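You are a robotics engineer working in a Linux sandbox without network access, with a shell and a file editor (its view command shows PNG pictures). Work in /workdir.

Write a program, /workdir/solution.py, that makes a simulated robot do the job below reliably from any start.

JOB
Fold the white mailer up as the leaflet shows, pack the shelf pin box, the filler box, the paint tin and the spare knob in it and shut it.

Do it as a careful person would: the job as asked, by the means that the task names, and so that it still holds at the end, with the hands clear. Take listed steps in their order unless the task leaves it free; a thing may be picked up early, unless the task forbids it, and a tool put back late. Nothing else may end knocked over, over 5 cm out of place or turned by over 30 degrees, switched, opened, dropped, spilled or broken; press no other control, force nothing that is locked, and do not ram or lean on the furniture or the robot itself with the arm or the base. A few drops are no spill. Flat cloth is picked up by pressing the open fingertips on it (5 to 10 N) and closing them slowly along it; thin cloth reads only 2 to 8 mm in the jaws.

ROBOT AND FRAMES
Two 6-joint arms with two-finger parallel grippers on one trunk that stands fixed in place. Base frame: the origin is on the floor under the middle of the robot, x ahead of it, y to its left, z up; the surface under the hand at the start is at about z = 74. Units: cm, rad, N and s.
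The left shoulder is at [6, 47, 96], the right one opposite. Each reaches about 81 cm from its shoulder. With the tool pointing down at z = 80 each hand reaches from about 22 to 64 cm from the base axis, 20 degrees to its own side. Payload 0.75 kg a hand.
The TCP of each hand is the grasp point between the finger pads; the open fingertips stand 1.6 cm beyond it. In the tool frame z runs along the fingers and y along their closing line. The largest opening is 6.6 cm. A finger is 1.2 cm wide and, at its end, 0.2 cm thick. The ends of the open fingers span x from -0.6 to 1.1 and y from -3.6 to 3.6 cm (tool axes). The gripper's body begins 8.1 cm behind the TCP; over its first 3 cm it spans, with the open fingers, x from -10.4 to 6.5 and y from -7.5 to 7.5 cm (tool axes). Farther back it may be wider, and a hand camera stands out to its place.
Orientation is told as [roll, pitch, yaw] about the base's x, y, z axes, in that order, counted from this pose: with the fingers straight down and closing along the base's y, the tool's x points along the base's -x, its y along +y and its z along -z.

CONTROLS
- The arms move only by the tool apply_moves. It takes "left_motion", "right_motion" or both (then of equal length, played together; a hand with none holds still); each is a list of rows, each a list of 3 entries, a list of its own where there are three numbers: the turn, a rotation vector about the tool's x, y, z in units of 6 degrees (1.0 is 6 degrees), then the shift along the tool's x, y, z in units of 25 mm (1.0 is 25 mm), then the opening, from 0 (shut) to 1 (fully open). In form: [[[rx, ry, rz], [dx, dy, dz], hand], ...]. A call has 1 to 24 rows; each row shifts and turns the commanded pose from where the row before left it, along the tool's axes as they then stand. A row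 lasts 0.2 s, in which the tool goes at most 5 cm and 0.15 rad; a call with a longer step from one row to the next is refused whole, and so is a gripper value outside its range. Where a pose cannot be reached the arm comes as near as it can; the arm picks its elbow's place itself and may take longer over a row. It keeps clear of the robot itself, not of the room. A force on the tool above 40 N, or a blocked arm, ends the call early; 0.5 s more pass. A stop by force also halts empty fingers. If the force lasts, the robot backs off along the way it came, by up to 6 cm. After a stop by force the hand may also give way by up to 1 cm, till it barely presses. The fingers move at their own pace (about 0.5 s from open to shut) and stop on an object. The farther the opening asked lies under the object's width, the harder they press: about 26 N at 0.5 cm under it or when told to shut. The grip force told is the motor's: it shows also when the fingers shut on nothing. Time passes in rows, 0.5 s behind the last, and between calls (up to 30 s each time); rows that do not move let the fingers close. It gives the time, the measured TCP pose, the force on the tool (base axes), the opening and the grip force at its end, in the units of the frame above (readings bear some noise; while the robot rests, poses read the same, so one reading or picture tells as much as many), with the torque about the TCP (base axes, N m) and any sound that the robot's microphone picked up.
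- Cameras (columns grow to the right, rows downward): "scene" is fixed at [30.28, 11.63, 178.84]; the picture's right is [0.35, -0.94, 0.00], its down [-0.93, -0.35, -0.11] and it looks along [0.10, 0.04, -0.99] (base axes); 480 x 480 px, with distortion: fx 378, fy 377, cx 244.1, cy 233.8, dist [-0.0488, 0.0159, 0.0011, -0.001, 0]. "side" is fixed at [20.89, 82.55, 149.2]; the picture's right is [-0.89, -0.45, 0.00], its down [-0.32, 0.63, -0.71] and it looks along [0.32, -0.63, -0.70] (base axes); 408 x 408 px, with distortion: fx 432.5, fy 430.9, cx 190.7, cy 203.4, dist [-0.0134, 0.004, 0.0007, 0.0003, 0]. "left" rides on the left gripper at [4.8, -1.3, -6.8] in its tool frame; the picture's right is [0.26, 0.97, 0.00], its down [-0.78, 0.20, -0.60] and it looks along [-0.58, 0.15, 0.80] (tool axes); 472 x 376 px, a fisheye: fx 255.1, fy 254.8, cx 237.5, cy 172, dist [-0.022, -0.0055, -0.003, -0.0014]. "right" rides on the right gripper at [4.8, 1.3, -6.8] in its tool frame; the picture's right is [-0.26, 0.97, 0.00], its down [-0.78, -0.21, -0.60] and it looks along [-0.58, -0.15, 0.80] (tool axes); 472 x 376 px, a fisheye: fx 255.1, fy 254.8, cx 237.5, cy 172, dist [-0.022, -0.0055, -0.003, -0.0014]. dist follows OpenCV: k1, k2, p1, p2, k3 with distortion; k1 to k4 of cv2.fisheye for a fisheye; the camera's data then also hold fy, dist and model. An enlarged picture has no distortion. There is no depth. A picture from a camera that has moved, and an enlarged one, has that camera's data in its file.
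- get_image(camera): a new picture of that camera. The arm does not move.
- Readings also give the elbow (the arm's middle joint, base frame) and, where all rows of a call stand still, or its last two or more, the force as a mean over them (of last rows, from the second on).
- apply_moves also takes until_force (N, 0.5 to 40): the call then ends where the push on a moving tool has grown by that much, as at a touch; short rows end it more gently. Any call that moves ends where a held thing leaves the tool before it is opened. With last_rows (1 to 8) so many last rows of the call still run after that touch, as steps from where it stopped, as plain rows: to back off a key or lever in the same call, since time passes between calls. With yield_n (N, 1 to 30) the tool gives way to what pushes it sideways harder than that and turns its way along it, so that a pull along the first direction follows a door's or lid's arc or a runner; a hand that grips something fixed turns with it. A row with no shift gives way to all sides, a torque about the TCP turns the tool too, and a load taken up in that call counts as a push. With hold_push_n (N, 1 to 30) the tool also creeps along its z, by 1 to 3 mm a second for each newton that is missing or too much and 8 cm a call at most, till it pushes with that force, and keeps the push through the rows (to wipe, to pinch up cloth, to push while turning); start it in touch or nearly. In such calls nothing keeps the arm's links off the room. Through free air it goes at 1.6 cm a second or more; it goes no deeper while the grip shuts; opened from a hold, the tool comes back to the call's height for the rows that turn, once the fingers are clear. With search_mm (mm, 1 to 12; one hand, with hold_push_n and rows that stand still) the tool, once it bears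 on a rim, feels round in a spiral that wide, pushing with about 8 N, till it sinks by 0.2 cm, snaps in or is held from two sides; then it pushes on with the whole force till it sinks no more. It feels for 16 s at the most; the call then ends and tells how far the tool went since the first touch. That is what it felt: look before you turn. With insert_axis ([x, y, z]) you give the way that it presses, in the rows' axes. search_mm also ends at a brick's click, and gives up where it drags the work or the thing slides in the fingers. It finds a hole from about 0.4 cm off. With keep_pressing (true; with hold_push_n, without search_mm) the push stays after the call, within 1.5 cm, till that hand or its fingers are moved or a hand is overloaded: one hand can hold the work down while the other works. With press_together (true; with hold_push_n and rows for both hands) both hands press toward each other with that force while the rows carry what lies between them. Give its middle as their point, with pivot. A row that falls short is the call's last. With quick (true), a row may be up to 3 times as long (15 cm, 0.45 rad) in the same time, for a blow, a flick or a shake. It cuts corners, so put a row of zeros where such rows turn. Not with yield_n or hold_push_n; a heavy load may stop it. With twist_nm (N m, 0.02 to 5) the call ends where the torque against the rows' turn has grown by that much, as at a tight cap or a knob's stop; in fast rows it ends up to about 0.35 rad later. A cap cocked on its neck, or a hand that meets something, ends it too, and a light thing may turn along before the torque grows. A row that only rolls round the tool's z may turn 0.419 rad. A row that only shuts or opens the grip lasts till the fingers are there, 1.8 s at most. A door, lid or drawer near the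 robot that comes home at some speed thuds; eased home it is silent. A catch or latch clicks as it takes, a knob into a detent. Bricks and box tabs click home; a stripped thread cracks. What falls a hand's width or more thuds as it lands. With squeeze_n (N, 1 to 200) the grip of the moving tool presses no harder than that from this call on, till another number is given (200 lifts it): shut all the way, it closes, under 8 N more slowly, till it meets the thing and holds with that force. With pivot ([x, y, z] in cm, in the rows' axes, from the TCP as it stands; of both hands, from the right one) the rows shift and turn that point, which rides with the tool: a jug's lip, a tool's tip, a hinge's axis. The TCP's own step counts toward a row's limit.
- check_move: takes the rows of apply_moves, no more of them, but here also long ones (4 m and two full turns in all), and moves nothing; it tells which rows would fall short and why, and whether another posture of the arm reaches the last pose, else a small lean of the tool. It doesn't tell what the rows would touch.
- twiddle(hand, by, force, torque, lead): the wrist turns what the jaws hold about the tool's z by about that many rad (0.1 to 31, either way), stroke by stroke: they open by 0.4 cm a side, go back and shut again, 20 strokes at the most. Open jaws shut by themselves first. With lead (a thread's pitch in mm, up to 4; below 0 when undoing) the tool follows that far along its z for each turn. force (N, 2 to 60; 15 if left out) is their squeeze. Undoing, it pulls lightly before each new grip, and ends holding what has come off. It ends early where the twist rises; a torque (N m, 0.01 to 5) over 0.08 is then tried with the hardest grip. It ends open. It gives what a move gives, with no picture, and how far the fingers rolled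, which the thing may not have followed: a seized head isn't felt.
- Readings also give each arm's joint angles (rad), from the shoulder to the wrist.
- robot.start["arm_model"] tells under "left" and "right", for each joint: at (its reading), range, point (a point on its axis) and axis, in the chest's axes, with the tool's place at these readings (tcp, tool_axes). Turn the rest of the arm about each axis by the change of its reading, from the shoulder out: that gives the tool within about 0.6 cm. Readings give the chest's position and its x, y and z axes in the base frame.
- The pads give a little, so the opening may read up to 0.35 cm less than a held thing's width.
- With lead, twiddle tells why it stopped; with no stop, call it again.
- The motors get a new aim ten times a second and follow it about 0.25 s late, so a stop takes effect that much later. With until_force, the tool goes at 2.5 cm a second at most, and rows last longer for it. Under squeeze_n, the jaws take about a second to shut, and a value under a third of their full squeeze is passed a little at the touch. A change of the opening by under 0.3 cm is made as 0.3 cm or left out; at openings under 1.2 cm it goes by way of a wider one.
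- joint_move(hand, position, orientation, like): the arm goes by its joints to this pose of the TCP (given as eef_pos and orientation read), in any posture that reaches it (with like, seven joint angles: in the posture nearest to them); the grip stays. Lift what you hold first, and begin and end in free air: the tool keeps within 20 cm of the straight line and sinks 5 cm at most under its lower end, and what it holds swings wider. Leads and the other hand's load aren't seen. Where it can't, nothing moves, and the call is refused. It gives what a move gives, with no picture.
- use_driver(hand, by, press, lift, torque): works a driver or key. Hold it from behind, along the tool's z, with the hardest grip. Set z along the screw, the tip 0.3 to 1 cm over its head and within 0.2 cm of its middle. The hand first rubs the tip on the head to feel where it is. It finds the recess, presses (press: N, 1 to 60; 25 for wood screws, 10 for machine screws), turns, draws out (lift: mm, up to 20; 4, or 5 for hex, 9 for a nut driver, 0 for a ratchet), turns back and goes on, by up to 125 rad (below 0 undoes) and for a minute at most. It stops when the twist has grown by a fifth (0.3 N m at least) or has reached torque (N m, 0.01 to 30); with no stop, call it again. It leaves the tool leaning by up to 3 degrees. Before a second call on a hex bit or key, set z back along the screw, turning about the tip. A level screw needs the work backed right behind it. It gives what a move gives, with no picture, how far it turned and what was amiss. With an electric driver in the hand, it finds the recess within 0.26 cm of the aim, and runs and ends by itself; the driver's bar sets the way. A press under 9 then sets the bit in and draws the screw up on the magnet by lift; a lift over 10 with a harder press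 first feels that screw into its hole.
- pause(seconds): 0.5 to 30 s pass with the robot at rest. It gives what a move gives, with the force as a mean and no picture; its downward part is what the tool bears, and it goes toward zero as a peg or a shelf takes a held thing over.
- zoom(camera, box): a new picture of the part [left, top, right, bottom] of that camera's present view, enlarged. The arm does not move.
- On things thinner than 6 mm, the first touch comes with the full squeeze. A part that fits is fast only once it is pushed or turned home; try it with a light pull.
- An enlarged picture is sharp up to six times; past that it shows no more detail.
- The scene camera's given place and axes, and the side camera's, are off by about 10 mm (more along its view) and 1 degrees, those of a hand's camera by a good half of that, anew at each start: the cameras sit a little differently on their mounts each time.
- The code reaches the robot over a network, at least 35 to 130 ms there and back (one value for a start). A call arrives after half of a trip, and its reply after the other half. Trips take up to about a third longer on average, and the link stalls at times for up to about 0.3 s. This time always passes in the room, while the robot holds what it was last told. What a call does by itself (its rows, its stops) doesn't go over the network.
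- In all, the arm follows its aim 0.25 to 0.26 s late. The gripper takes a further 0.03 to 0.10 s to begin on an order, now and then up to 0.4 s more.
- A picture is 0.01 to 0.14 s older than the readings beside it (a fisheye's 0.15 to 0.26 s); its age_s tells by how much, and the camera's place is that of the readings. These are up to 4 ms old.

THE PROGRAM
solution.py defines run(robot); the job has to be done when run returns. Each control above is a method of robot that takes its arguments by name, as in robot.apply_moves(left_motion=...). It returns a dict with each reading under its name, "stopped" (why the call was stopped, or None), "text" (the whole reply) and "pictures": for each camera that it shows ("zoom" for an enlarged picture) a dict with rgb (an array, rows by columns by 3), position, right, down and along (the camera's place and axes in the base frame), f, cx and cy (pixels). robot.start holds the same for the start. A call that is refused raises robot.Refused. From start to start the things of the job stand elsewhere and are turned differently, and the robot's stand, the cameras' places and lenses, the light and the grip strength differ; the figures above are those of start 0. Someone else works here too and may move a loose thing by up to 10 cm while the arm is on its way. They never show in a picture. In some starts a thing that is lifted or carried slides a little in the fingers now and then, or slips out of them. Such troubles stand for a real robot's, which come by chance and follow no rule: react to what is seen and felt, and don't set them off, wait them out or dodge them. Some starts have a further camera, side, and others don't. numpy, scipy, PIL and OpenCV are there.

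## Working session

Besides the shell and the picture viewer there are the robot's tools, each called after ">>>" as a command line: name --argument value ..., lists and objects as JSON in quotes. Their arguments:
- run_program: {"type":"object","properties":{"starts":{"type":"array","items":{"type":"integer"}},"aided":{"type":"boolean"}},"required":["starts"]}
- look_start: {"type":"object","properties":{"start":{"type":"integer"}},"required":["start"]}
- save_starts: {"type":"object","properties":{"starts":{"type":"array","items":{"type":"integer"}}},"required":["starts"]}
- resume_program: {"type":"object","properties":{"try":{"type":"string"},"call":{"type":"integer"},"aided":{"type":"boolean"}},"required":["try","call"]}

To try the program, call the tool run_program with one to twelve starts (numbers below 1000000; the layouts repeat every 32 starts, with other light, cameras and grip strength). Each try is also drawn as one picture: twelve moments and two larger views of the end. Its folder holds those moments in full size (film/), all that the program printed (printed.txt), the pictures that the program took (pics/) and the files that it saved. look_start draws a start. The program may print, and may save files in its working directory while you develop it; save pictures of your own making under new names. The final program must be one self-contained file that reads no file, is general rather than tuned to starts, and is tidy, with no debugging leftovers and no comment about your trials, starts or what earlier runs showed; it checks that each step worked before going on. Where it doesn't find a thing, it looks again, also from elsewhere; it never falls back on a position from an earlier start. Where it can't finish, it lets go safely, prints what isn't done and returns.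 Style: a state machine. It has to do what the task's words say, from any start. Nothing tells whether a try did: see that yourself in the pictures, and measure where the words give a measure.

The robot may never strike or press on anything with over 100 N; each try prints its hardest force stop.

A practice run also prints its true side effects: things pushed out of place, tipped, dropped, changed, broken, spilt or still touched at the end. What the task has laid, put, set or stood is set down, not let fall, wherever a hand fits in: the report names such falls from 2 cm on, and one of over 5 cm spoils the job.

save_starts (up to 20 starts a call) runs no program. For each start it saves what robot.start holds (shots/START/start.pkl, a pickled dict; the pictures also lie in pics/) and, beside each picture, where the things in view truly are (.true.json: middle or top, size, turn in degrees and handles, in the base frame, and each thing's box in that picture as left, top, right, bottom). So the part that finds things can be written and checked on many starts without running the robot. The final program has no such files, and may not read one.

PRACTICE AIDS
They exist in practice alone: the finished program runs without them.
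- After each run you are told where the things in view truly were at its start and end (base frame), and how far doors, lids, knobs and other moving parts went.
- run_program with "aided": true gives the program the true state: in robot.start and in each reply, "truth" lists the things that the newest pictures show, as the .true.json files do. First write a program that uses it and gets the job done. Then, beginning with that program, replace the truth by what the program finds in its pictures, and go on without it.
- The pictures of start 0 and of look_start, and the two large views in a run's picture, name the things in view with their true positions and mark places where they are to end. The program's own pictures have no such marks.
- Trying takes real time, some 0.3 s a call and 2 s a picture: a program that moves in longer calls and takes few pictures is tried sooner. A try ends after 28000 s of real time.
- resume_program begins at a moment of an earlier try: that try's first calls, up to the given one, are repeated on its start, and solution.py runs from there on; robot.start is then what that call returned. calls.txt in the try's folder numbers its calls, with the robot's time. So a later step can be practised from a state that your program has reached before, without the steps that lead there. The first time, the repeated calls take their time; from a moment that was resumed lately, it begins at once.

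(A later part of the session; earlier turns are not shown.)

```bash
cd /workdir && grep -n "STATE" runs/090_start118/log.txt; awk '/STATE pack_things/{f=1} f' runs/090_start118/log.txt | head -150; cat src/75_pack.py
```

```text
1:STATE prepare t=0 n=0 cpu=0 wall=0
2:STATE find t=6 n=8 cpu=1 wall=5
5:STATE stand_walls t=13 n=13 cpu=2 wall=13
12:STATE stand_walls t=37 n=28 cpu=3 wall=40
19:STATE stand_walls t=59 n=43 cpu=4 wall=67
29:STATE stand_walls t=113 n=74 cpu=8 wall=123
35:STATE stand_walls t=148 n=91 cpu=10 wall=162
42:STATE stand_walls t=172 n=106 cpu=11 wall=185
51:STATE stand_walls t=195 n=126 cpu=12 wall=209
61:STATE stand_walls t=246 n=154 cpu=16 wall=261
67:STATE stand_walls t=288 n=173 cpu=19 wall=302
68:STATE turn_ears t=288 n=173 cpu=19 wall=302
79:STATE turn_ears t=347 n=204 cpu=24 wall=366
84:STATE turn_ears t=370 n=214 cpu=26 wall=398
95:STATE turn_ears t=434 n=249 cpu=31 wall=474
100:STATE turn_ears t=458 n=260 cpu=32 wall=505
101:STATE close_sides t=458 n=260 cpu=32 wall=505
107:STATE close_sides t=493 n=277 cpu=34 wall=540
113:STATE close_sides t=520 n=292 cpu=36 wall=569
128:STATE close_sides t=592 n=342 cpu=40 wall=652
143:STATE close_sides t=672 n=389 cpu=44 wall=755
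144:STATE pack_things t=672 n=389 cpu=44 wall=755
146:STATE pack_things t=679 n=393 cpu=45 wall=761
151:STATE pack_things t=720 n=417 cpu=47 wall=795
155:STATE pack_things t=747 n=434 cpu=49 wall=819
160:STATE pack_things t=780 n=454 cpu=50 wall=849
164:STATE pack_things t=807 n=471 cpu=51 wall=871
169:STATE pack_things t=838 n=491 cpu=53 wall=901
174:STATE pack_things t=871 n=511 cpu=54 wall=929
175:STATE fold_wings t=871 n=511 cpu=54 wall=929
183:STATE fold_wings t=915 n=540 cpu=56 wall=988
188:STATE fold_wings t=938 n=551 cpu=59 wall=1032
200:STATE fold_wings t=1008 n=592 cpu=62 wall=1135
205:STATE fold_wings t=1034 n=602 cpu=64 wall=1190
206:STATE fold_tuck t=1034 n=602 cpu=64 wall=1190
217:STATE fold_tuck t=1104 n=636 cpu=68 wall=1272
218:STATE shut_lid t=1104 n=636 cpu=68 wall=1272
232:STATE shut_lid t=1132 n=658 cpu=69 wall=1318
244:STATE shut_lid t=1171 n=687 cpu=78 wall=1378
254:STATE shut_lid t=1197 n=708 cpu=80 wall=1423
264:STATE shut_lid t=1224 n=728 cpu=83 wall=1470
274:STATE shut_lid t=1248 n=747 cpu=86 wall=1507
284:STATE shut_lid t=1273 n=767 cpu=88 wall=1545
STATE pack_things t=672 n=389 cpu=44 wall=755
  items393r  | paint e0.10 [-0.5 -0.2  0. ] | spare e0.09 [-0.3 -0.4  0. ] | filler e0.08 [-0.3 -0.4 -0. ] | pin e0.11 [-0.4 -0.3 -0. ]
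STATE pack_things t=679 n=393 cpu=45 wall=761
  items398l  | paint e0.04 [-0.5 -0.   0. ]
  taken@403 gap 3.39 Fz 2 TRUE [45.4, 5.2, 74.2] -78 
  look410l  0.70/105 est [44.8  4.9] -78  TRUE [45.4, 5.2, 74.2] -78 
  put@416 gap 4.21 Fz -1 TRUE [45.4, 5.2, 74.2] -78 
STATE pack_things t=720 n=417 cpu=47 wall=795
  items423r  | spare e0.04 [-0.4 -0.5 -0. ]
  taken@427 gap 2.90 Fz 6 TRUE [45.4, 5.2, 74.2] -78 
  put@433 gap 3.74 Fz 3 TRUE [45.4, 5.2, 74.2] -78 
STATE pack_things t=747 n=434 cpu=49 wall=819
  items439l  | spare e0.05 [-0.4 -0.   0. ]
  taken@443 gap 2.90 Fz 3 TRUE [45.4, 5.2, 74.2] -78 
  look449l  0.72/104 est [44.9  5. ] -78  TRUE [45.4, 5.2, 74.2] -78 
  put@453 gap 3.71 Fz 2 TRUE [45.4, 5.2, 74.2] -78 
STATE pack_things t=780 n=454 cpu=50 wall=849
  items459r  | filler e0.05 [-0.4 -0.2 -0. ]
  taken@463 gap 2.32 Fz 2 TRUE [45.4, 5.2, 74.2] -78 
  put@470 gap 3.13 Fz 2 TRUE [45.4, 5.2, 74.2] -78 
STATE pack_things t=807 n=471 cpu=51 wall=871
  items476l  | filler e0.07 [-0.4 -0.1 -0.1]
  taken@481 gap 2.44 Fz 7 TRUE [45.4, 5.2, 74.2] -78 
  look486l  0.68/104 est [45.  5.] -78  TRUE [45.4, 5.2, 74.2] -78 
  put@490 gap 3.25 Fz 4 TRUE [45.3, 5.3, 74.1] -79 
STATE pack_things t=838 n=491 cpu=53 wall=901
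  items496r  | pin e0.09 [-0.4 -0.3 -0.1]
  taken@500 gap 3.62 Fz 3 TRUE [45.3, 5.3, 74.1] -79 
  look505r  0.72/93 est [44.9  5. ] -79  TRUE [45.3, 5.3, 74.1] -79 
  put@510 gap 4.44 Fz 4 TRUE [45.3, 5.3, 74.1] -79 
STATE pack_things t=871 n=511 cpu=54 wall=929
STATE fold_wings t=871 n=511 cpu=54 wall=929
 stroke wing L {'wL': 33} w1 m0.38
  look519r  0.66/117 est [44.9  5. ] -79  TRUE [45.3, 5.3, 74.1] -79 
  held@526 gap 4.21 Fz 14 TRUE [45.3, 5.3, 74.1] -79 
  look528l  0.68/91 est [45.2  5. ] -79  TRUE [45.3, 5.3, 74.1] -79 
  pinched@531 gap 0.20 Fz 2 TRUE [45.3, 5.3, 74.1] -79 
  peak@534 gap 0.20 Fz -0 TRUE [45.3, 5.3, 74.1] -79 wL=61
  look540l  0.65/129 est [45.  5.] -79  TRUE [45.3, 5.3, 74.1] -79 wL=33?
STATE fold_wings t=915 n=540 cpu=56 wall=988
 stroke wing L {'wL': 92, 'L': 0} w1 m0.14
  look544l  0.65/104 est [45.1  5. ] -79  TRUE [45.3, 5.3, 74.1] -79 wL=33
  peak@547 gap 0.00 Fz 5 TRUE [45.3, 5.3, 74.1] -79 L=-4 wL=160
  look551l  0.77/181 est [45.  5.] -79  TRUE [45.3, 5.3, 74.1] -79 wL=93
STATE fold_wings t=938 n=551 cpu=59 wall=1032
drag by front to [40. 10. 70.]
 stroke front {} w1 m0.36
  look557l  0.74/140 est [44.9  5. ] -79  TRUE [45.2, 5.3, 74.1] -79 wL=93
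  look565l  0.59/82 est [40.  10.6] 70  TRUE [40.4, 10.8, 74.1] 71 wL=93
 stroke wing R {'wR': 33} w1 m0.35
  look570r  0.67/118 est [40.1 10.6] 70  TRUE [40.4, 10.8, 74.1] 71 wL=93
  held@578 gap 4.21 Fz 26 TRUE [40.3, 10.8, 74.1] 70 wL=93
  look580l  0.65/125 est [40.2 10.6] 70  TRUE [40.3, 10.8, 74.1] 70 wL=93
  pinched@583 gap 0.20 Fz 2 TRUE [40.3, 10.8, 74.1] 70 wL=93
  peak@586 gap 0.20 Fz -1 TRUE [40.3, 10.8, 74.1] 70 L=-2 wL=93 wR=62
  look592l  0.63/126 est [40.  10.4] 70  TRUE [40.3, 10.8, 74.1] 70 wL=93 wR=34
STATE fold_wings t=1008 n=592 cpu=62 wall=1135
 stroke wing R {'wR': 92, 'L': -2} w1 m0.35
  look595l  0.69/76 est [40.1 10.4] 70  TRUE [40.3, 10.8, 74.1] 70 wL=93 wR=34
  peak@598 gap 0.00 Fz 2 TRUE [40.3, 10.8, 74.1] 70 L=-5 wL=93 wR=155
  look602l  0.75/139 est [40.1 10.7] 70  TRUE [40.3, 10.8, 74.1] 70 wL=93 wR=90
STATE fold_wings t=1034 n=602 cpu=64 wall=1190
STATE fold_tuck t=1034 n=602 cpu=64 wall=1190
drag by front ear R to [ 46.  14. 140.]
 stroke front ear R {} w1 m-0.03
  look609l  0.63/144 est [40.  10.5] 70  TRUE [40.3, 10.7, 74.1] 70 wL=93? wR=90
  look616l  0.57/139 est [45.  14.5] 139  TRUE [45.5, 15.2, 74.1] 140 wL=93? wR=90
 stroke tuck {'L': -3, 'T': 62} w1 m0.36
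  look621l  0.63/101 est [45.2 14.8] 139  TRUE [45.5, 15.2, 74.1] 140 wL=91 wR=90
  pinched@624 gap 0.20 Fz 0 TRUE [45.5, 15.2, 74.1] 140 L=-2 wL=91 wR=90
  peak@627 gap 0.20 Fz 11 TRUE [45.3, 15.1, 74.6] 139 tilt 5 L=2 T=104 wL=91 wR=90
  look633l  0.68/171 est [45.  14.7] 138  TRUE [45.2, 15.3, 74.1] 139 T=60 wL=91 wR=90
  look636l  0.63/157 est [45.  14.8] 139  TRUE [45.2, 15.3, 74.1] 139 T=60 wL=91 wR=90
STATE fold_tuck t=1104 n=636 cpu=68 wall=1272
STATE shut_lid t=1104 n=636 cpu=68 wall=1272
 stroke  {} w1 m0.32
  look640l  0.60/56 est [45. 15.] 139  TRUE [45.2, 15.3, 74.1] 139 T=60 wL=91 wR=90
  shut -0/64@643 gap 6.41 Fz 2 TRUE [45.2, 15.3, 74.1] 139 L=2 T=68 wL=91 wR=90
  shut 18/114@646 gap 4.18 Fz 1 TRUE [45.2, 15.3, 74.1] 139 L=17 T=106 wL=91 wR=90
  TEXT 647 stopped in row 1 (left hand): the held thing left the tool; the commanded pose is now the measured one
  TEXT 649 stopped in row 5 (left hand): the held thing left the tool; the commanded pose is now the measured one
  shut 56/124@651 gap 3.60 Fz 3 TRUE [45.6, 15.3, 74.1] 138 L=51 T=110 wL=91 wR=90
  TEXT 653 stopped in row 1 (left hand): the held thing left the tool; the commanded pose is now the measured one
  shut 75/124@655 gap 4.41 Fz 20 TRUE [44.8, 14.7, 74.1] 139 L=60 T=106 wL=91 wR=90
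  TEXT 657 stopped in row 14 (left hand): the force on the tool passed its limit at 46 N (the readings are from after the stop); the commanded pose is now the measured one
Trouble while shutting the lid: stopped in row 14 (left hand): the force on the tool passed its limit at 46 N (the readings are from after the stop); the commanded pose is now the measured one
   at play < follow < trace < trace < shut < shut_lid < step Trouble
  trouble@658 gap 6.58 Fz -0 TRUE [45.7, 14.6, 74.1] 141 L=62 T=71 wL=91 wR=90
STATE shut_lid t=1132 n=658 cpu=69 wall=1318
  look664l  0.78/130 est [45.8 14.7] 141  TRUE [45.9, 15.1, 74.1] 140 L=41 T=64 wL=91? wR=90
  look667l  0.79/118 est [45.9 14.8] 141  TRUE [45.9, 15.1, 74.1] 140 L=41 T=64 wL=91? wR=90
 stroke  {} w1 m0.38
  look671l  0.75/75 est [45.8 14.9] 140  TRUE [45.9, 15.1, 74.1] 140 L=41 T=64 wL=91 wR=90
  shut 42/68@673 gap 6.29 Fz -2 TRUE [45.9, 15.1, 74.1] 140 L=41 T=64 wL=91 wR=90
  shut 42/107@675 gap 4.44 Fz 2 TRUE [45.1, 14.2, 74.1] 140 L=51 T=75 wL=91 wR=90
  shut 56/124@677 gap 3.74 Fz 3 TRUE [44.7, 13.6, 74.1] 141 L=65 T=74 wL=91 wR=90
  shut 75/124@679 gap 3.74 Fz 4 TRUE [44.6, 13.5, 74.1] 141 L=79 T=74 wL=91 wR=90
  shut 90/90@681 gap 6.61 Fz 12 TRUE [44.8, 13.5, 74.1] 140 L=86 T=50 wL=91 wR=90
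  pressed@683 gap 6.58 Fz 21 TRUE [44.8, 13.5, 74.1] 140 L=87 T=39 wL=91 wR=90
  look687l  0.74/137 est [44.8 13.6] 141  TRUE [44.6, 13.9, 74.1] 140 L=51 T=51 wL=91 wR=90
STATE shut_lid t=1171 n=687 cpu=78 wall=1378
 stroke  {} w1 m0.37
  look691l  0.75/76 est [44.6 13.7] 141  TRUE [44.6, 13.9, 74.1] 140 L=51 T=51 wL=91 wR=90
  shut 50/56@693 gap 6.61 Fz -3 TRUE [44.6, 13.9, 74.1] 140 L=51 T=51 wL=91 wR=90
  shut 48/96@695 gap 5.16 Fz 2 TRUE [44.1, 13.3, 74.1] 141 L=58 T=69 wL=91 wR=90
  shut 56/124@697 gap 3.62 Fz 3 TRUE [43.4, 12.2, 74.1] 142 L=68 T=69 wL=91 wR=90
  shut 75/124@700 gap 3.62 Fz 4 TRUE [43.3, 12.0, 74.1] 142 L=78 T=69 wL=91 wR=90
  shut 90/90@702 gap 6.61 Fz 10 TRUE [43.4, 11.9, 74.1] 142 L=86 T=51 wL=91 wR=90
  pressed@704 gap 6.58 Fz 22 TRUE [43.4, 11.9, 74.1] 142 L=87 T=40 wL=91 wR=90
  look708l  0.74/103 est [43.4 12.1] 142  TRUE [43.2, 12.2, 74.1] 142 L=52 T=51 wL=91? wR=90
STATE shut_lid t=1197 n=708 cpu=80 wall=1423
 stroke  {} w1 m0.36
  look712l  0.83/80 est [43.2 12.1] 142  TRUE [43.2, 12.2, 74.1] 142 L=52 T=51 wL=91 wR=90
  shut 51/56@714 gap 6.61 Fz -2 TRUE [43.2, 12.2, 74.1] 142 L=54 T=52 wL=91 wR=90
  shut 48/96@716 gap 4.87 Fz 4 TRUE [42.8, 11.5, 74.1] 141 L=57 T=69 wL=91 wR=90
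  shut 56/124@718 gap 3.74 Fz 2 TRUE [41.6, 10.4, 74.1] 142 L=67 T=69 wL=91 wR=90
  shut 75/124@720 gap 3.74 Fz 3 TRUE [41.6, 10.4, 74.1] 142 L=81 T=68 wL=91 wR=90
  shut 90/90@722 gap 6.61 Fz 13 TRUE [41.6, 10.4, 74.1] 142 L=86 T=48 wL=91 wR=90
  pressed@724 gap 6.61 Fz 21 TRUE [41.6, 10.4, 74.1] 142 L=87 T=38 wL=91 wR=90
  look728l  0.73/90 est [41.6 10.6] 142  TRUE [41.5, 10.5, 74.1] 142 L=53 T=51 wL=91 wR=90
STATE shut_lid t=1224 n=728 cpu=83 wall=1470
 stroke  {} w1 m0.39
  look731l  0.83/80 est [41.4 10.5] 142  TRUE [41.5, 10.5, 74.1] 142 L=53 T=51 wL=91 wR=90
  shut 52/56@733 gap 6.61 Fz -2 TRUE [41.5, 10.5, 74.1] 142 L=55 T=52 wL=91 wR=90
  shut 48/96@735 gap 5.05 Fz -1 TRUE [41.1, 10.0, 74.1] 143 L=58 T=68 wL=91 wR=90
  shut 56/124@737 gap 3.65 Fz 3 TRUE [40.3, 8.8, 74.1] 143 L=68 T=69 wL=91 wR=90
  shut 75/124@739 gap 3.65 Fz 3 TRUE [40.2, 8.8, 74.1] 143 L=81 T=68 wL=91 wR=90
  shut 90/90@741 gap 6.58 Fz 12 TRUE [40.2, 8.7, 74.1] 143 L=86 T=47 wL=91 wR=90
  pressed@743 gap 6.55 Fz 27 TRUE [40.2, 8.7, 74.1] 143 L=87 T=34 wL=91 wR=90
  look747l  0.74/118 est [40.3  8.8] 143  TRUE [40.2, 8.8, 74.1] 143 L=53 T=51 wL=91 wR=90
STATE shut_lid t=1248 n=747 cpu=86 wall=1507
 stroke  {} w1 m0.41
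  look750l  0.82/79 est [40.1  8.8] 143  TRUE [40.2, 8.8, 74.1] 143 L=53 T=51 wL=91 wR=90
  shut 52/57@752 gap 6.58 Fz -3 TRUE [40.2, 8.8, 74.1] 143 L=55 T=51 wL=91 wR=90
  shut 48/96@754 gap 4.93 Fz -1 TRUE [39.8, 8.3, 74.1] 143 L=59 T=68 wL=91 wR=90
  shut 56/124@757 gap 3.60 Fz 3 TRUE [38.8, 7.0, 74.1] 142 L=68 T=68 wL=91 wR=90
  shut 75/124@759 gap 3.57 Fz 4 TRUE [38.8, 6.9, 74.1] 142 L=82 T=68 wL=91 wR=90
  shut 90/90@761 gap 6.61 Fz 11 TRUE [38.8, 6.9, 74.1] 142 L=86 T=47 wL=91 wR=90
  pressed@763 gap 6.61 Fz 24 TRUE [38.8, 6.9, 74.1] 142 L=87 T=34 wL=91 wR=90
  look767l  0.81/122 est [38.8  7.1] 142  TRUE [38.8, 7.0, 74.1] 142 L=54 T=51 wL=91 wR=90
STATE shut_lid t=1273 n=767 cpu=88 wall=1545
Giving up after too many tries (lid). Not done: shutting the lid; pressing the sides home.
  end@772 gap 6.61 Fz 4 TRUE [38.8, 7.0, 74.1] 142 L=54? T=51 wL=91? wR=90
END t=1281 cpu=88 wall=1550


# ---------------------------------------------------------------- the things to pack

WOOD = np.array([1.15, .97, .72])    # the table's colour in white light
PEEK = 6.5    # how far short of its grip a hand stops for a close look
COMPASS = np.c_[np.cos(np.arange(24) * 15 * DEG), np.sin(np.arange(24) * 15 * DEG)]


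def tints(picture, camera, clear, bare):
    """How warm, how green and how bright each pixel is, gauged by the wood at the bare points of the table."""
    rgb = cv2.GaussianBlur(picture['rgb'].astype(np.float32), (0, 0), 1.2)
    pixels = 6 * np.unique(np.round(project(picture, camera, bare[np.linalg.norm(bare - camera[:3, 3], axis=1) < 55]) / 6), axis=0)
    wood = np.vstack([sample(rgb, pixels)[sample(clear, pixels) > .99], 200 * WOOD]) + 1
    wood = np.where(wood[:, 1:2] > 248, 1.85 * wood[:, 2:] * WOOD, wood)    # of overexposed wood only the blue tells anything
    wood = wood[wood[:, 0] > .6 * np.percentile(wood[:, 0], 80)]
    rgb = np.log(rgb / np.median(wood[np.argsort(wood[:, 2] / wood[:, 0])[:len(wood) * 3 // 4 + 1]], 0) * WOOD + .03)
    return rgb[..., 0] - rgb[..., 2], rgb[..., 1] - rgb[..., ::2].mean(2), rgb.mean(2)


class Item:
    """A thing to pack. Its frame lies under its middle, with x along it; sizes lists the ways in which it can lie."""

    def __init__(self, name, sizes, slot, colours, level):
        self.name, self.sizes, self.colours, self.level = name, sizes, colours, level
        self.slot = pose(spin(2, np.pi / 2), (*slot, 2 * HALF))
        self.size, self.frame, self.packed = sizes[0], None, False
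        self.last, self.missed = None, []    # where it was seen last, and where a close look did not show it
        self.slack = 0.                      # how much of the room round the fingers is given up to get at it

    @property
    def round(self):
        return self.size[0] == self.size[1]

    def misses(self, point):
        return sum(np.linalg.norm(point[:2] - place) < 3 for place in self.missed)

    def opening(self, grip):
        return min(OPEN, self.size[int(abs(grip[1, 1]) > .5)] + 2.3 - min(self.slack, .9))

    def fits(self, gap):
        return gap < OPEN - .3 and any(abs(gap - width) < .7 for width in self.size[:2])

    def outline(self, size=None):
        length, width, height = size or self.size
        ring = COMPASS if length == width else COMPASS / abs(COMPASS).max(1, keepdims=True)
        return np.vstack([np.insert(ring * [length / 2, width / 2], 2, z, 1) for z in (0, height)])

    def turns(self):
        """The turns about the upright that leave its shape as it is."""
        return pose(spin(2, np.arange(0, 360, 20 if self.round else 180) * DEG))

    def grips(self):
        """The hand's possible poses in the thing's frame."""
        turns = [spin(2, turn * DEG) @ spin(0, aside * DEG) @ spin(1, lean * DEG) @ DOWN
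                 for turn in range(0, 360, 20 if self.round else 180)
                 for aside in ((0,) if self.round else (-7, 0, 7)) for lean in range(-40, 41, 5)]
        return [pose(R, self.grip_height() * EZ + .4 * R[:, 2]) for R in turns]

    def grip_height(self):
        return max(1, self.size[2] - 1.2)

    def blobs(self, tint, clear):
< truncated lines 251-270 >
... .8, 1.6, 2.4)):
                def frame(z):
                    return pose(spin(2, yaw + z[3]), start + z[:3])

                def misfit(z):
                    pixels = project(picture, camera, apply(frame(z), self.outline(size)))
                    return np.r_[((pixels @ COMPASS.T).max(0) + z[4] - extent) * scale, 1.5 * z[2], .3 * z[4]]
                fit = least_squares(misfit, np.zeros(5), max_nfev=15)
                odd = .12 * (size != self.sizes[0]) + .006 * away + .05 * self.misses(start)
                fits.append((np.sqrt(fit.cost / 12) + odd, size, frame(fit.x)))
        error, size, frame = min(fits, key=lambda fit: fit[0], default=(np.inf, None, None))
        if error < .35:
            self.size, self.frame, self.last, self.error = size, frame, frame[:3, 3], error
        return error < .35


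class Knob(Item):
    """Stands on its wide head, with its narrow foot up."""

    def outline(self, size=None):
        points = super().outline(size)
        if (size or self.size) == self.sizes[0]:
            points = np.where(points[:, 2:] > 0, points * [.57, .57, 1], points + .55 * EZ)
        return points

    def grip_height(self):
        return .65 if self.size == self.sizes[0] else 1

    def fits(self, gap):
        return .7 < gap < 3.5


def make_items():
    def plain(warm, green, level):
        return (warm > np.where(level > -.3, -.22, -.14)) & (abs(green) < .12) & ((warm < .32) | (level < -1.5))

    def lettered(mask, speck=1):
        return [mask, cv2.morphologyEx(opened(mask, speck).astype(np.uint8), cv2.MORPH_CLOSE, disc(13))]

    def silver(warm, green, level):
        mask = plain(warm, green, level)
        return lettered(mask, 5) + [mask & (warm < .1), mask & (warm < .2) & (level > -.2)]    # white card is warmer, or in shade

    def orange(warm, green, _):
        sure = warm - 4 * green > .6
        return [sure, binary_propagation(sure, mask=warm > -.08)]

    return [Item('paint tin', [(3.5, 3.5, 2.2), (3.5, 2.2, 3.5)], (-.6, 2.4), silver, (-.85, 9)),
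            Knob('spare knob', [(3, 3, 2.2), (2.8, 2.2, 2.7)], (-.6, -1.3), lambda *c: [plain(*c), plain(*c) & (c[2] < -1.3)], (-9, -.75)),
            Item('filler box', [(7.2, 2.4, 1.8), (7.2, 1.8, 2.4)], (-4.2, .4), orange, (-9, 9)),
            Item('shelf pin box', [(5.2, 3.6, 2), (5.2, 2, 3.6)], (3.6, .5), lambda _, green, __: lettered(green > .17), (-9, 9))]


def lean_of(grip):
    return tuple(grip[2, :2].round(2))


def pick_poses(frames, grip):
    """Where the hand looks from, where it grips and how far it lifts."""
    at = frames @ grip
    return np.stack([at @ shift(z=-PEEK), at, shift(z=7) @ at], -3)


def jointly(a, b):
    """The ease of two steps together, which is a little under that of the harder one."""
    return np.where(np.minimum(a, b) > 0, a * b / (np.hypot(a, b) + 1e-9), np.minimum(a, b))


class Packer(Folder):

    def __init__(self, robot):
        super().__init__(robot)
        self.items = make_items()
        self.carried = None    # the hand's side, the thing and where it was gripped

    def place_strokes(self, item, side):
        """The ways in which a hand can lower the thing into its slot."""
        others = [apply(other.slot, other.outline()) for other in self.items if other.packed]
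        strokes, gap = [], item.size[1] + .5
        for grip in item.grips():
            T = shift(z=.2) @ item.slot @ grip
            stroke = Stroke([shift(0, -5, 10) @ T, shift(z=7.5) @ T, T], gap, self.box.angles, ('floor',), grip=grip)
            stroke.ease = min([stroke.clearance(side) - .3] + [finger_distance(apply(inv(T), p), gap).min() + .5 for p in others])
            if stroke.ease > 0:
                strokes.append(stroke)
        return strokes

    def clutter(self, item):
        """Points on everything around the thing, and under what overhangs."""
        rim = along_lines([np.vstack([TRAY, TRAY[:1]])[:, :2] * .97], 1)[0] + 1.25 * EZ
        mailer, mesh = card(self.box.angles), np.array([1.8, 1.8, 2])
        mailer = np.unique(np.round(np.vstack([mailer, mailer * [1, 1, .5]]) / mesh).astype(int), axis=0) * mesh
        return np.vstack([apply(on_table(self.room.tray), rim), self.room.tall[self.room.tall[:, 1] < 30], apply(self.box.frame, mailer)]
                         + [apply(other.frame, other.outline()[::2]) for other in self.items if other is not item and other.frame is not None])

    def pick_ease(self, arm, item, frames, grip, clutter):
        """How easily the arm takes the thing so from each of the frames, in each of its turns (negative: not at all)."""
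        poses = pick_poses(frames[..., None, :, :] @ item.turns(), grip)
        ease = np.minimum(reach_margin(arm.side, poses, 1) - .03, .25) * 4
        if (ease > 0).any():
            near = apply(inv(poses[ease > 0, 1]), clutter)
            fingers, body = finger_distance(near, item.opening(grip), closing=True), body_distance(arm.side, near, PEEK)
            room = np.minimum(fingers + item.slack / 4, (body - 1.5) / 2).min(-1)
            over = arm_distance(arm.side, inverse(arm.side, poses[ease > 0, :2]), clutter[clutter[:, 2] > TABLE + 5]).min(-1)
            ease[ease > 0] = np.min([ease[ease > 0], room, (over - 1) / 2], 0)
        return ease

    def best_pick(self, arm, item, frame, grip, clutter):
        """The best of those for one frame, and the frame turned to suit."""
        ease = self.pick_ease(arm, item, frame, grip, clutter)
        return ease.max(), frame @ item.turns()[ease.argmax()]

    def place_options(self, arm, item):
        """For each lean of the grip, the arm's easiest way to lower the thing into its slot, and how easy it is."""
        frame = self.box.frame
        options = [(min(4 * (self.margin(arm, stroke, frame) - .03), .3 + stroke.ease), stroke) for stroke in self.place_strokes(item, arm.side)]
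        options = sorted([option for option in options if option[0] > 0 and self.is_free(arm, option[1], frame)], key=lambda option: option[0])
        return list({lean_of(stroke.grip): (ease, stroke) for ease, stroke in options}.values())

    def best_transfer(self, arm, item, options, clutter):
        """The arm's easiest way to pack the thing: its ease, its stroke and the frame to pick from."""
        ways = [(jointly(ease, pick_ease), stroke, turned) for ease, stroke in options
                for pick_ease, turned in [self.best_pick(arm, item, item.frame, stroke.grip, clutter)]]
        return max(ways, key=lambda way: way[0] + .3 * way[1].ease * (way[0] > 0), default=(-1, None, None))

    def best_relay(self, giver, item, options, clutter):
        """How this arm can set the thing down for the other to pack: the frame to pick from, the grip and that place."""
        for turn in (0, np.pi / 2)[:1 + (item.size[0] < OPEN - 1)]:
            grips = pose(spin(2, turn)) @ list({lean_of(grip): grip for grip in item.grips() if abs(grip[1, 1]) > .999}.values())
            picks = [(ease, frame, grip) for grip in grips for ease, frame in [self.best_pick(giver, item, item.frame, grip, clutter)] if ease > 0]
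            if picks and options:
                break
        else:
            return None
        spots = np.meshgrid(np.arange(self.room.front + 6, 52, 2), np.arange(-16, 21, 2), np.arange(0, 1 if item.round else 180, 30) * DEG)
        places = shift(z=.2) @ on_table(np.stack(spots, -1).reshape(-1, 3))
        beside = abs(apply(inv(places), clutter[clutter[:, 2] < TABLE + 5])[..., :2]) - np.divide(item.size[:2], 2)
        places = places[np.maximum(*columns(beside)).min(1) > max(1.3, 2.2 - 1.5 * item.slack)]
        eases = np.max([jointly(ease, self.pick_ease(giver.partner, item, places, stroke.grip, clutter).max(1)) for ease, stroke in options], 0)
        places, eases = places[eases > .09], eases[eases > .09]
        if not len(places):
            return None
        eases = np.array([jointly(jointly(eases, ease), self.pick_ease(giver, item, places, grip, clutter).max(1)) for ease, _, grip in picks])
        i, k = np.unravel_index((eases + .5 * (eases > 0) * [[abs(grip[2, 2])] for _, _, grip in picks]).argmax(), eases.shape)
        _, frame, grip = picks[i]
        return (frame, grip, self.best_pick(giver, item, places[k], grip, clutter)[1]) if eases[i, k] > 0 else None

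    def spot_items(self, arm, items, near):
        """Takes a picture with this hand; gives those of the things that it shows."""
        picture = arm.picture()
        view = picture, arm.pose() @ arm.mount, clear_of_fingers(picture, arm.mount)
        tint = tints(*view, GRID[(self.room.free > 3) & (abs(GRID[..., 0] - self.room.front - 21) < 18)])
        self.spot_tray(*view, tint[0])
        return [item for item in items if item.find(*view, tint, near, self.room)]

    def spot_tray(self, picture, camera, clear, warm):
        view, was = TopView(picture, camera), self.room.tray
        evidence = view.seen * sample(clear * (warm < -.3) - clear * (warm > .3), view.pixels)
        spot, score = view.find(evidence, [TRAY], was, 14, was[2] + np.arange(-30, 31, 3) * DEG)
        if score > .52:
            self.room.place_tray(spot)

    def seek(self, item):
        """Looks for a thing where it was last, in the tray, and all round; one that is nowhere else fell into the mailer."""
        tray = self.room.tray[:2]
        last = tray if item.last is None else item.last[:2]
        for place in [last, tray, *(last + 11 * COMPASS[::4]), self.box.spot[:2], *(last + 24 * COMPASS[2::4])]:
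            arm = self.right if place[1] < 6 else self.left
            poses = self.vantages(arm, np.r_[place, TABLE], 29, 34)[0]
            if len(poses):
                self.make_room(arm)
                self.travel(arm, min(poses[:25], key=lambda T: (T @ arm.mount)[2, :3] @ SIGHT), OPEN, 1)
                if item in self.spot_items(arm, [other for other in self.items if other.frame is None and not other.packed], place):
                    return
        item.packed = item.last is not None and self.over_mailer(item.last, 2)
        if not item.packed:
            item.missed = []
            raise Trouble('the %s is not in sight' % item.name)

    def take(self, arm, item, frame, grip):
        """Looks at the thing from close by and picks it up; False if it has to be planned for anew."""
        self.make_room(arm)
        for _ in range(4):
            self.travel(arm, pick_poses(frame, grip)[0], OPEN, 1)
            if not self.spot_items(arm, [item], frame[:, 3]):
                item.missed.append(frame[:2, 3])
                if item.misses(frame[:, 3]) > 2:    # it has been seen here again and again from farther off
                    break
                item.frame = None
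                return False
            aimed_at, frame = frame, min(item.frame @ item.turns(), key=lambda F: np.linalg.norm(F[:3, 0] - frame[:3, 0]))
            if np.linalg.norm(gap_between(aimed_at, frame) * [1, 1, 1, 5, 5, 5]) < 1.5:
                break
            if self.pick_ease(arm, item, frame, grip, self.clutter(item))[0] < -.15:
                return False
        _, at, lifted = pick_poses(frame, grip)
        item.frame = None
        for T in (at @ shift(z=-2.5), at):
            arm.line(T, item.opening(grip), speed=1.2)
            if not arm.settle():
                raise Trouble('something is in the way to the %s' % item.name)
        arm.jaws(0, 10, 7)
        if not item.fits(arm.gap):
            raise Trouble('the %s is not between the fingers' % item.name)
        arm.gripping, item.offset = True, shift(*(inv(at) @ arm.pose())[:3, 3] * [1, 0, 1])
        self.carried = arm.side, item, at
        self.note('taken', arm=arm, snap=False)
        arm.line(lifted)
        return True

    def put_down(self, arm, item, poses):
        """Goes down through the poses and lets go, making sure first that the thing is still held."""
        for T, speed in zip(poses[-2:], (2, 1)):
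            bore = arm.force[2]
            arm.line(T @ item.offset, speed=speed)
            if not item.fits(arm.gap):
                raise Trouble('the %s has slipped out' % item.name)
            if arm.force[2] < max(bore, 0) + 10:
                arm.settle()
        arm.gripping, self.carried = False, None
        arm.jaws(arm.gap + .8)
        self.note('put', arm=arm)
        arm.line(shift(z=8) @ arm.aimed_pose())

    def put_back(self):
        """After trouble on the way: sets a thing that is still held down where it came from, or notes where it fell."""
        side, item, at = self.carried
        arm = self.arms[side]
        arm.wait(1)
        item.last, item.missed = arm.pose()[:3, 3], []
        if item.fits(arm.gap):
            arm.resync()
            arm.gripping, item.last = True, at[:3, 3]
            self.travel(arm, shift(z=7) @ at, 0, 1)
            self.put_down(arm, item, [shift(z=7) @ at, at])
        self.carried = None

    def over_mailer(self, point, margin=0.):
        return within(PANELS['floor'].outline, apply(inv(self.box.frame), [point])[:, :2], -margin)[0]

    def pack(self, item):
        """Takes the thing a step nearer to its slot: finds it, packs it, hands it over or brings the mailer to suit."""
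        if item.frame is None:
            return self.seek(item)
        clutter = self.clutter(item)
        options = {arm: self.place_options(arm, item) for arm in self.arms.values()}
        (ease, stroke, frame), arm = max([(self.best_transfer(arm, item, options[arm], clutter), arm) for arm in options],
                                         key=lambda way: way[0][0])
        if ease > 0:
            if self.take(arm, item, frame, stroke.grip):
                self.travel(arm, self.box.frame @ stroke.poses[0], 0, 1)
                self.box.disturb(.4, 1.5)
                if not self.box.look(arm):
                    self.box.disturb(3, 8)
                    self.overview(arm)
                    self.travel(arm, self.box.frame @ stroke.poses[0], 0, 1)
                self.put_down(arm, item, self.box.frame @ stroke.poses)
                item.packed = True
            return
        if self.over_mailer(item.frame[:3, 3]):
            item.slot, item.frame, item.packed = inv(self.box.frame) @ item.frame, None, True
            return
        for arm in (self.right, self.left):
            way = self.best_relay(arm, item, options[arm.partner], clutter)
            if way:
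                frame, grip, place = way
                if self.take(arm, item, frame, grip):
                    poses = pick_poses(place, grip)[:0:-1]
                    self.travel(arm, poses[0], 0, 1)
                    self.put_down(arm, item, poses)
                    item.frame = place
                return
        strokes = self.place_strokes(item, 'left')
        item.frame, item.slack = None if item.slack else item.frame, item.slack + .3
        self.make_room(self.left)
        self.bring(strokes, self.suitable(strokes) * (SPOTS[..., 1] > min(self.box.spot[1] + 9, 36)))
```

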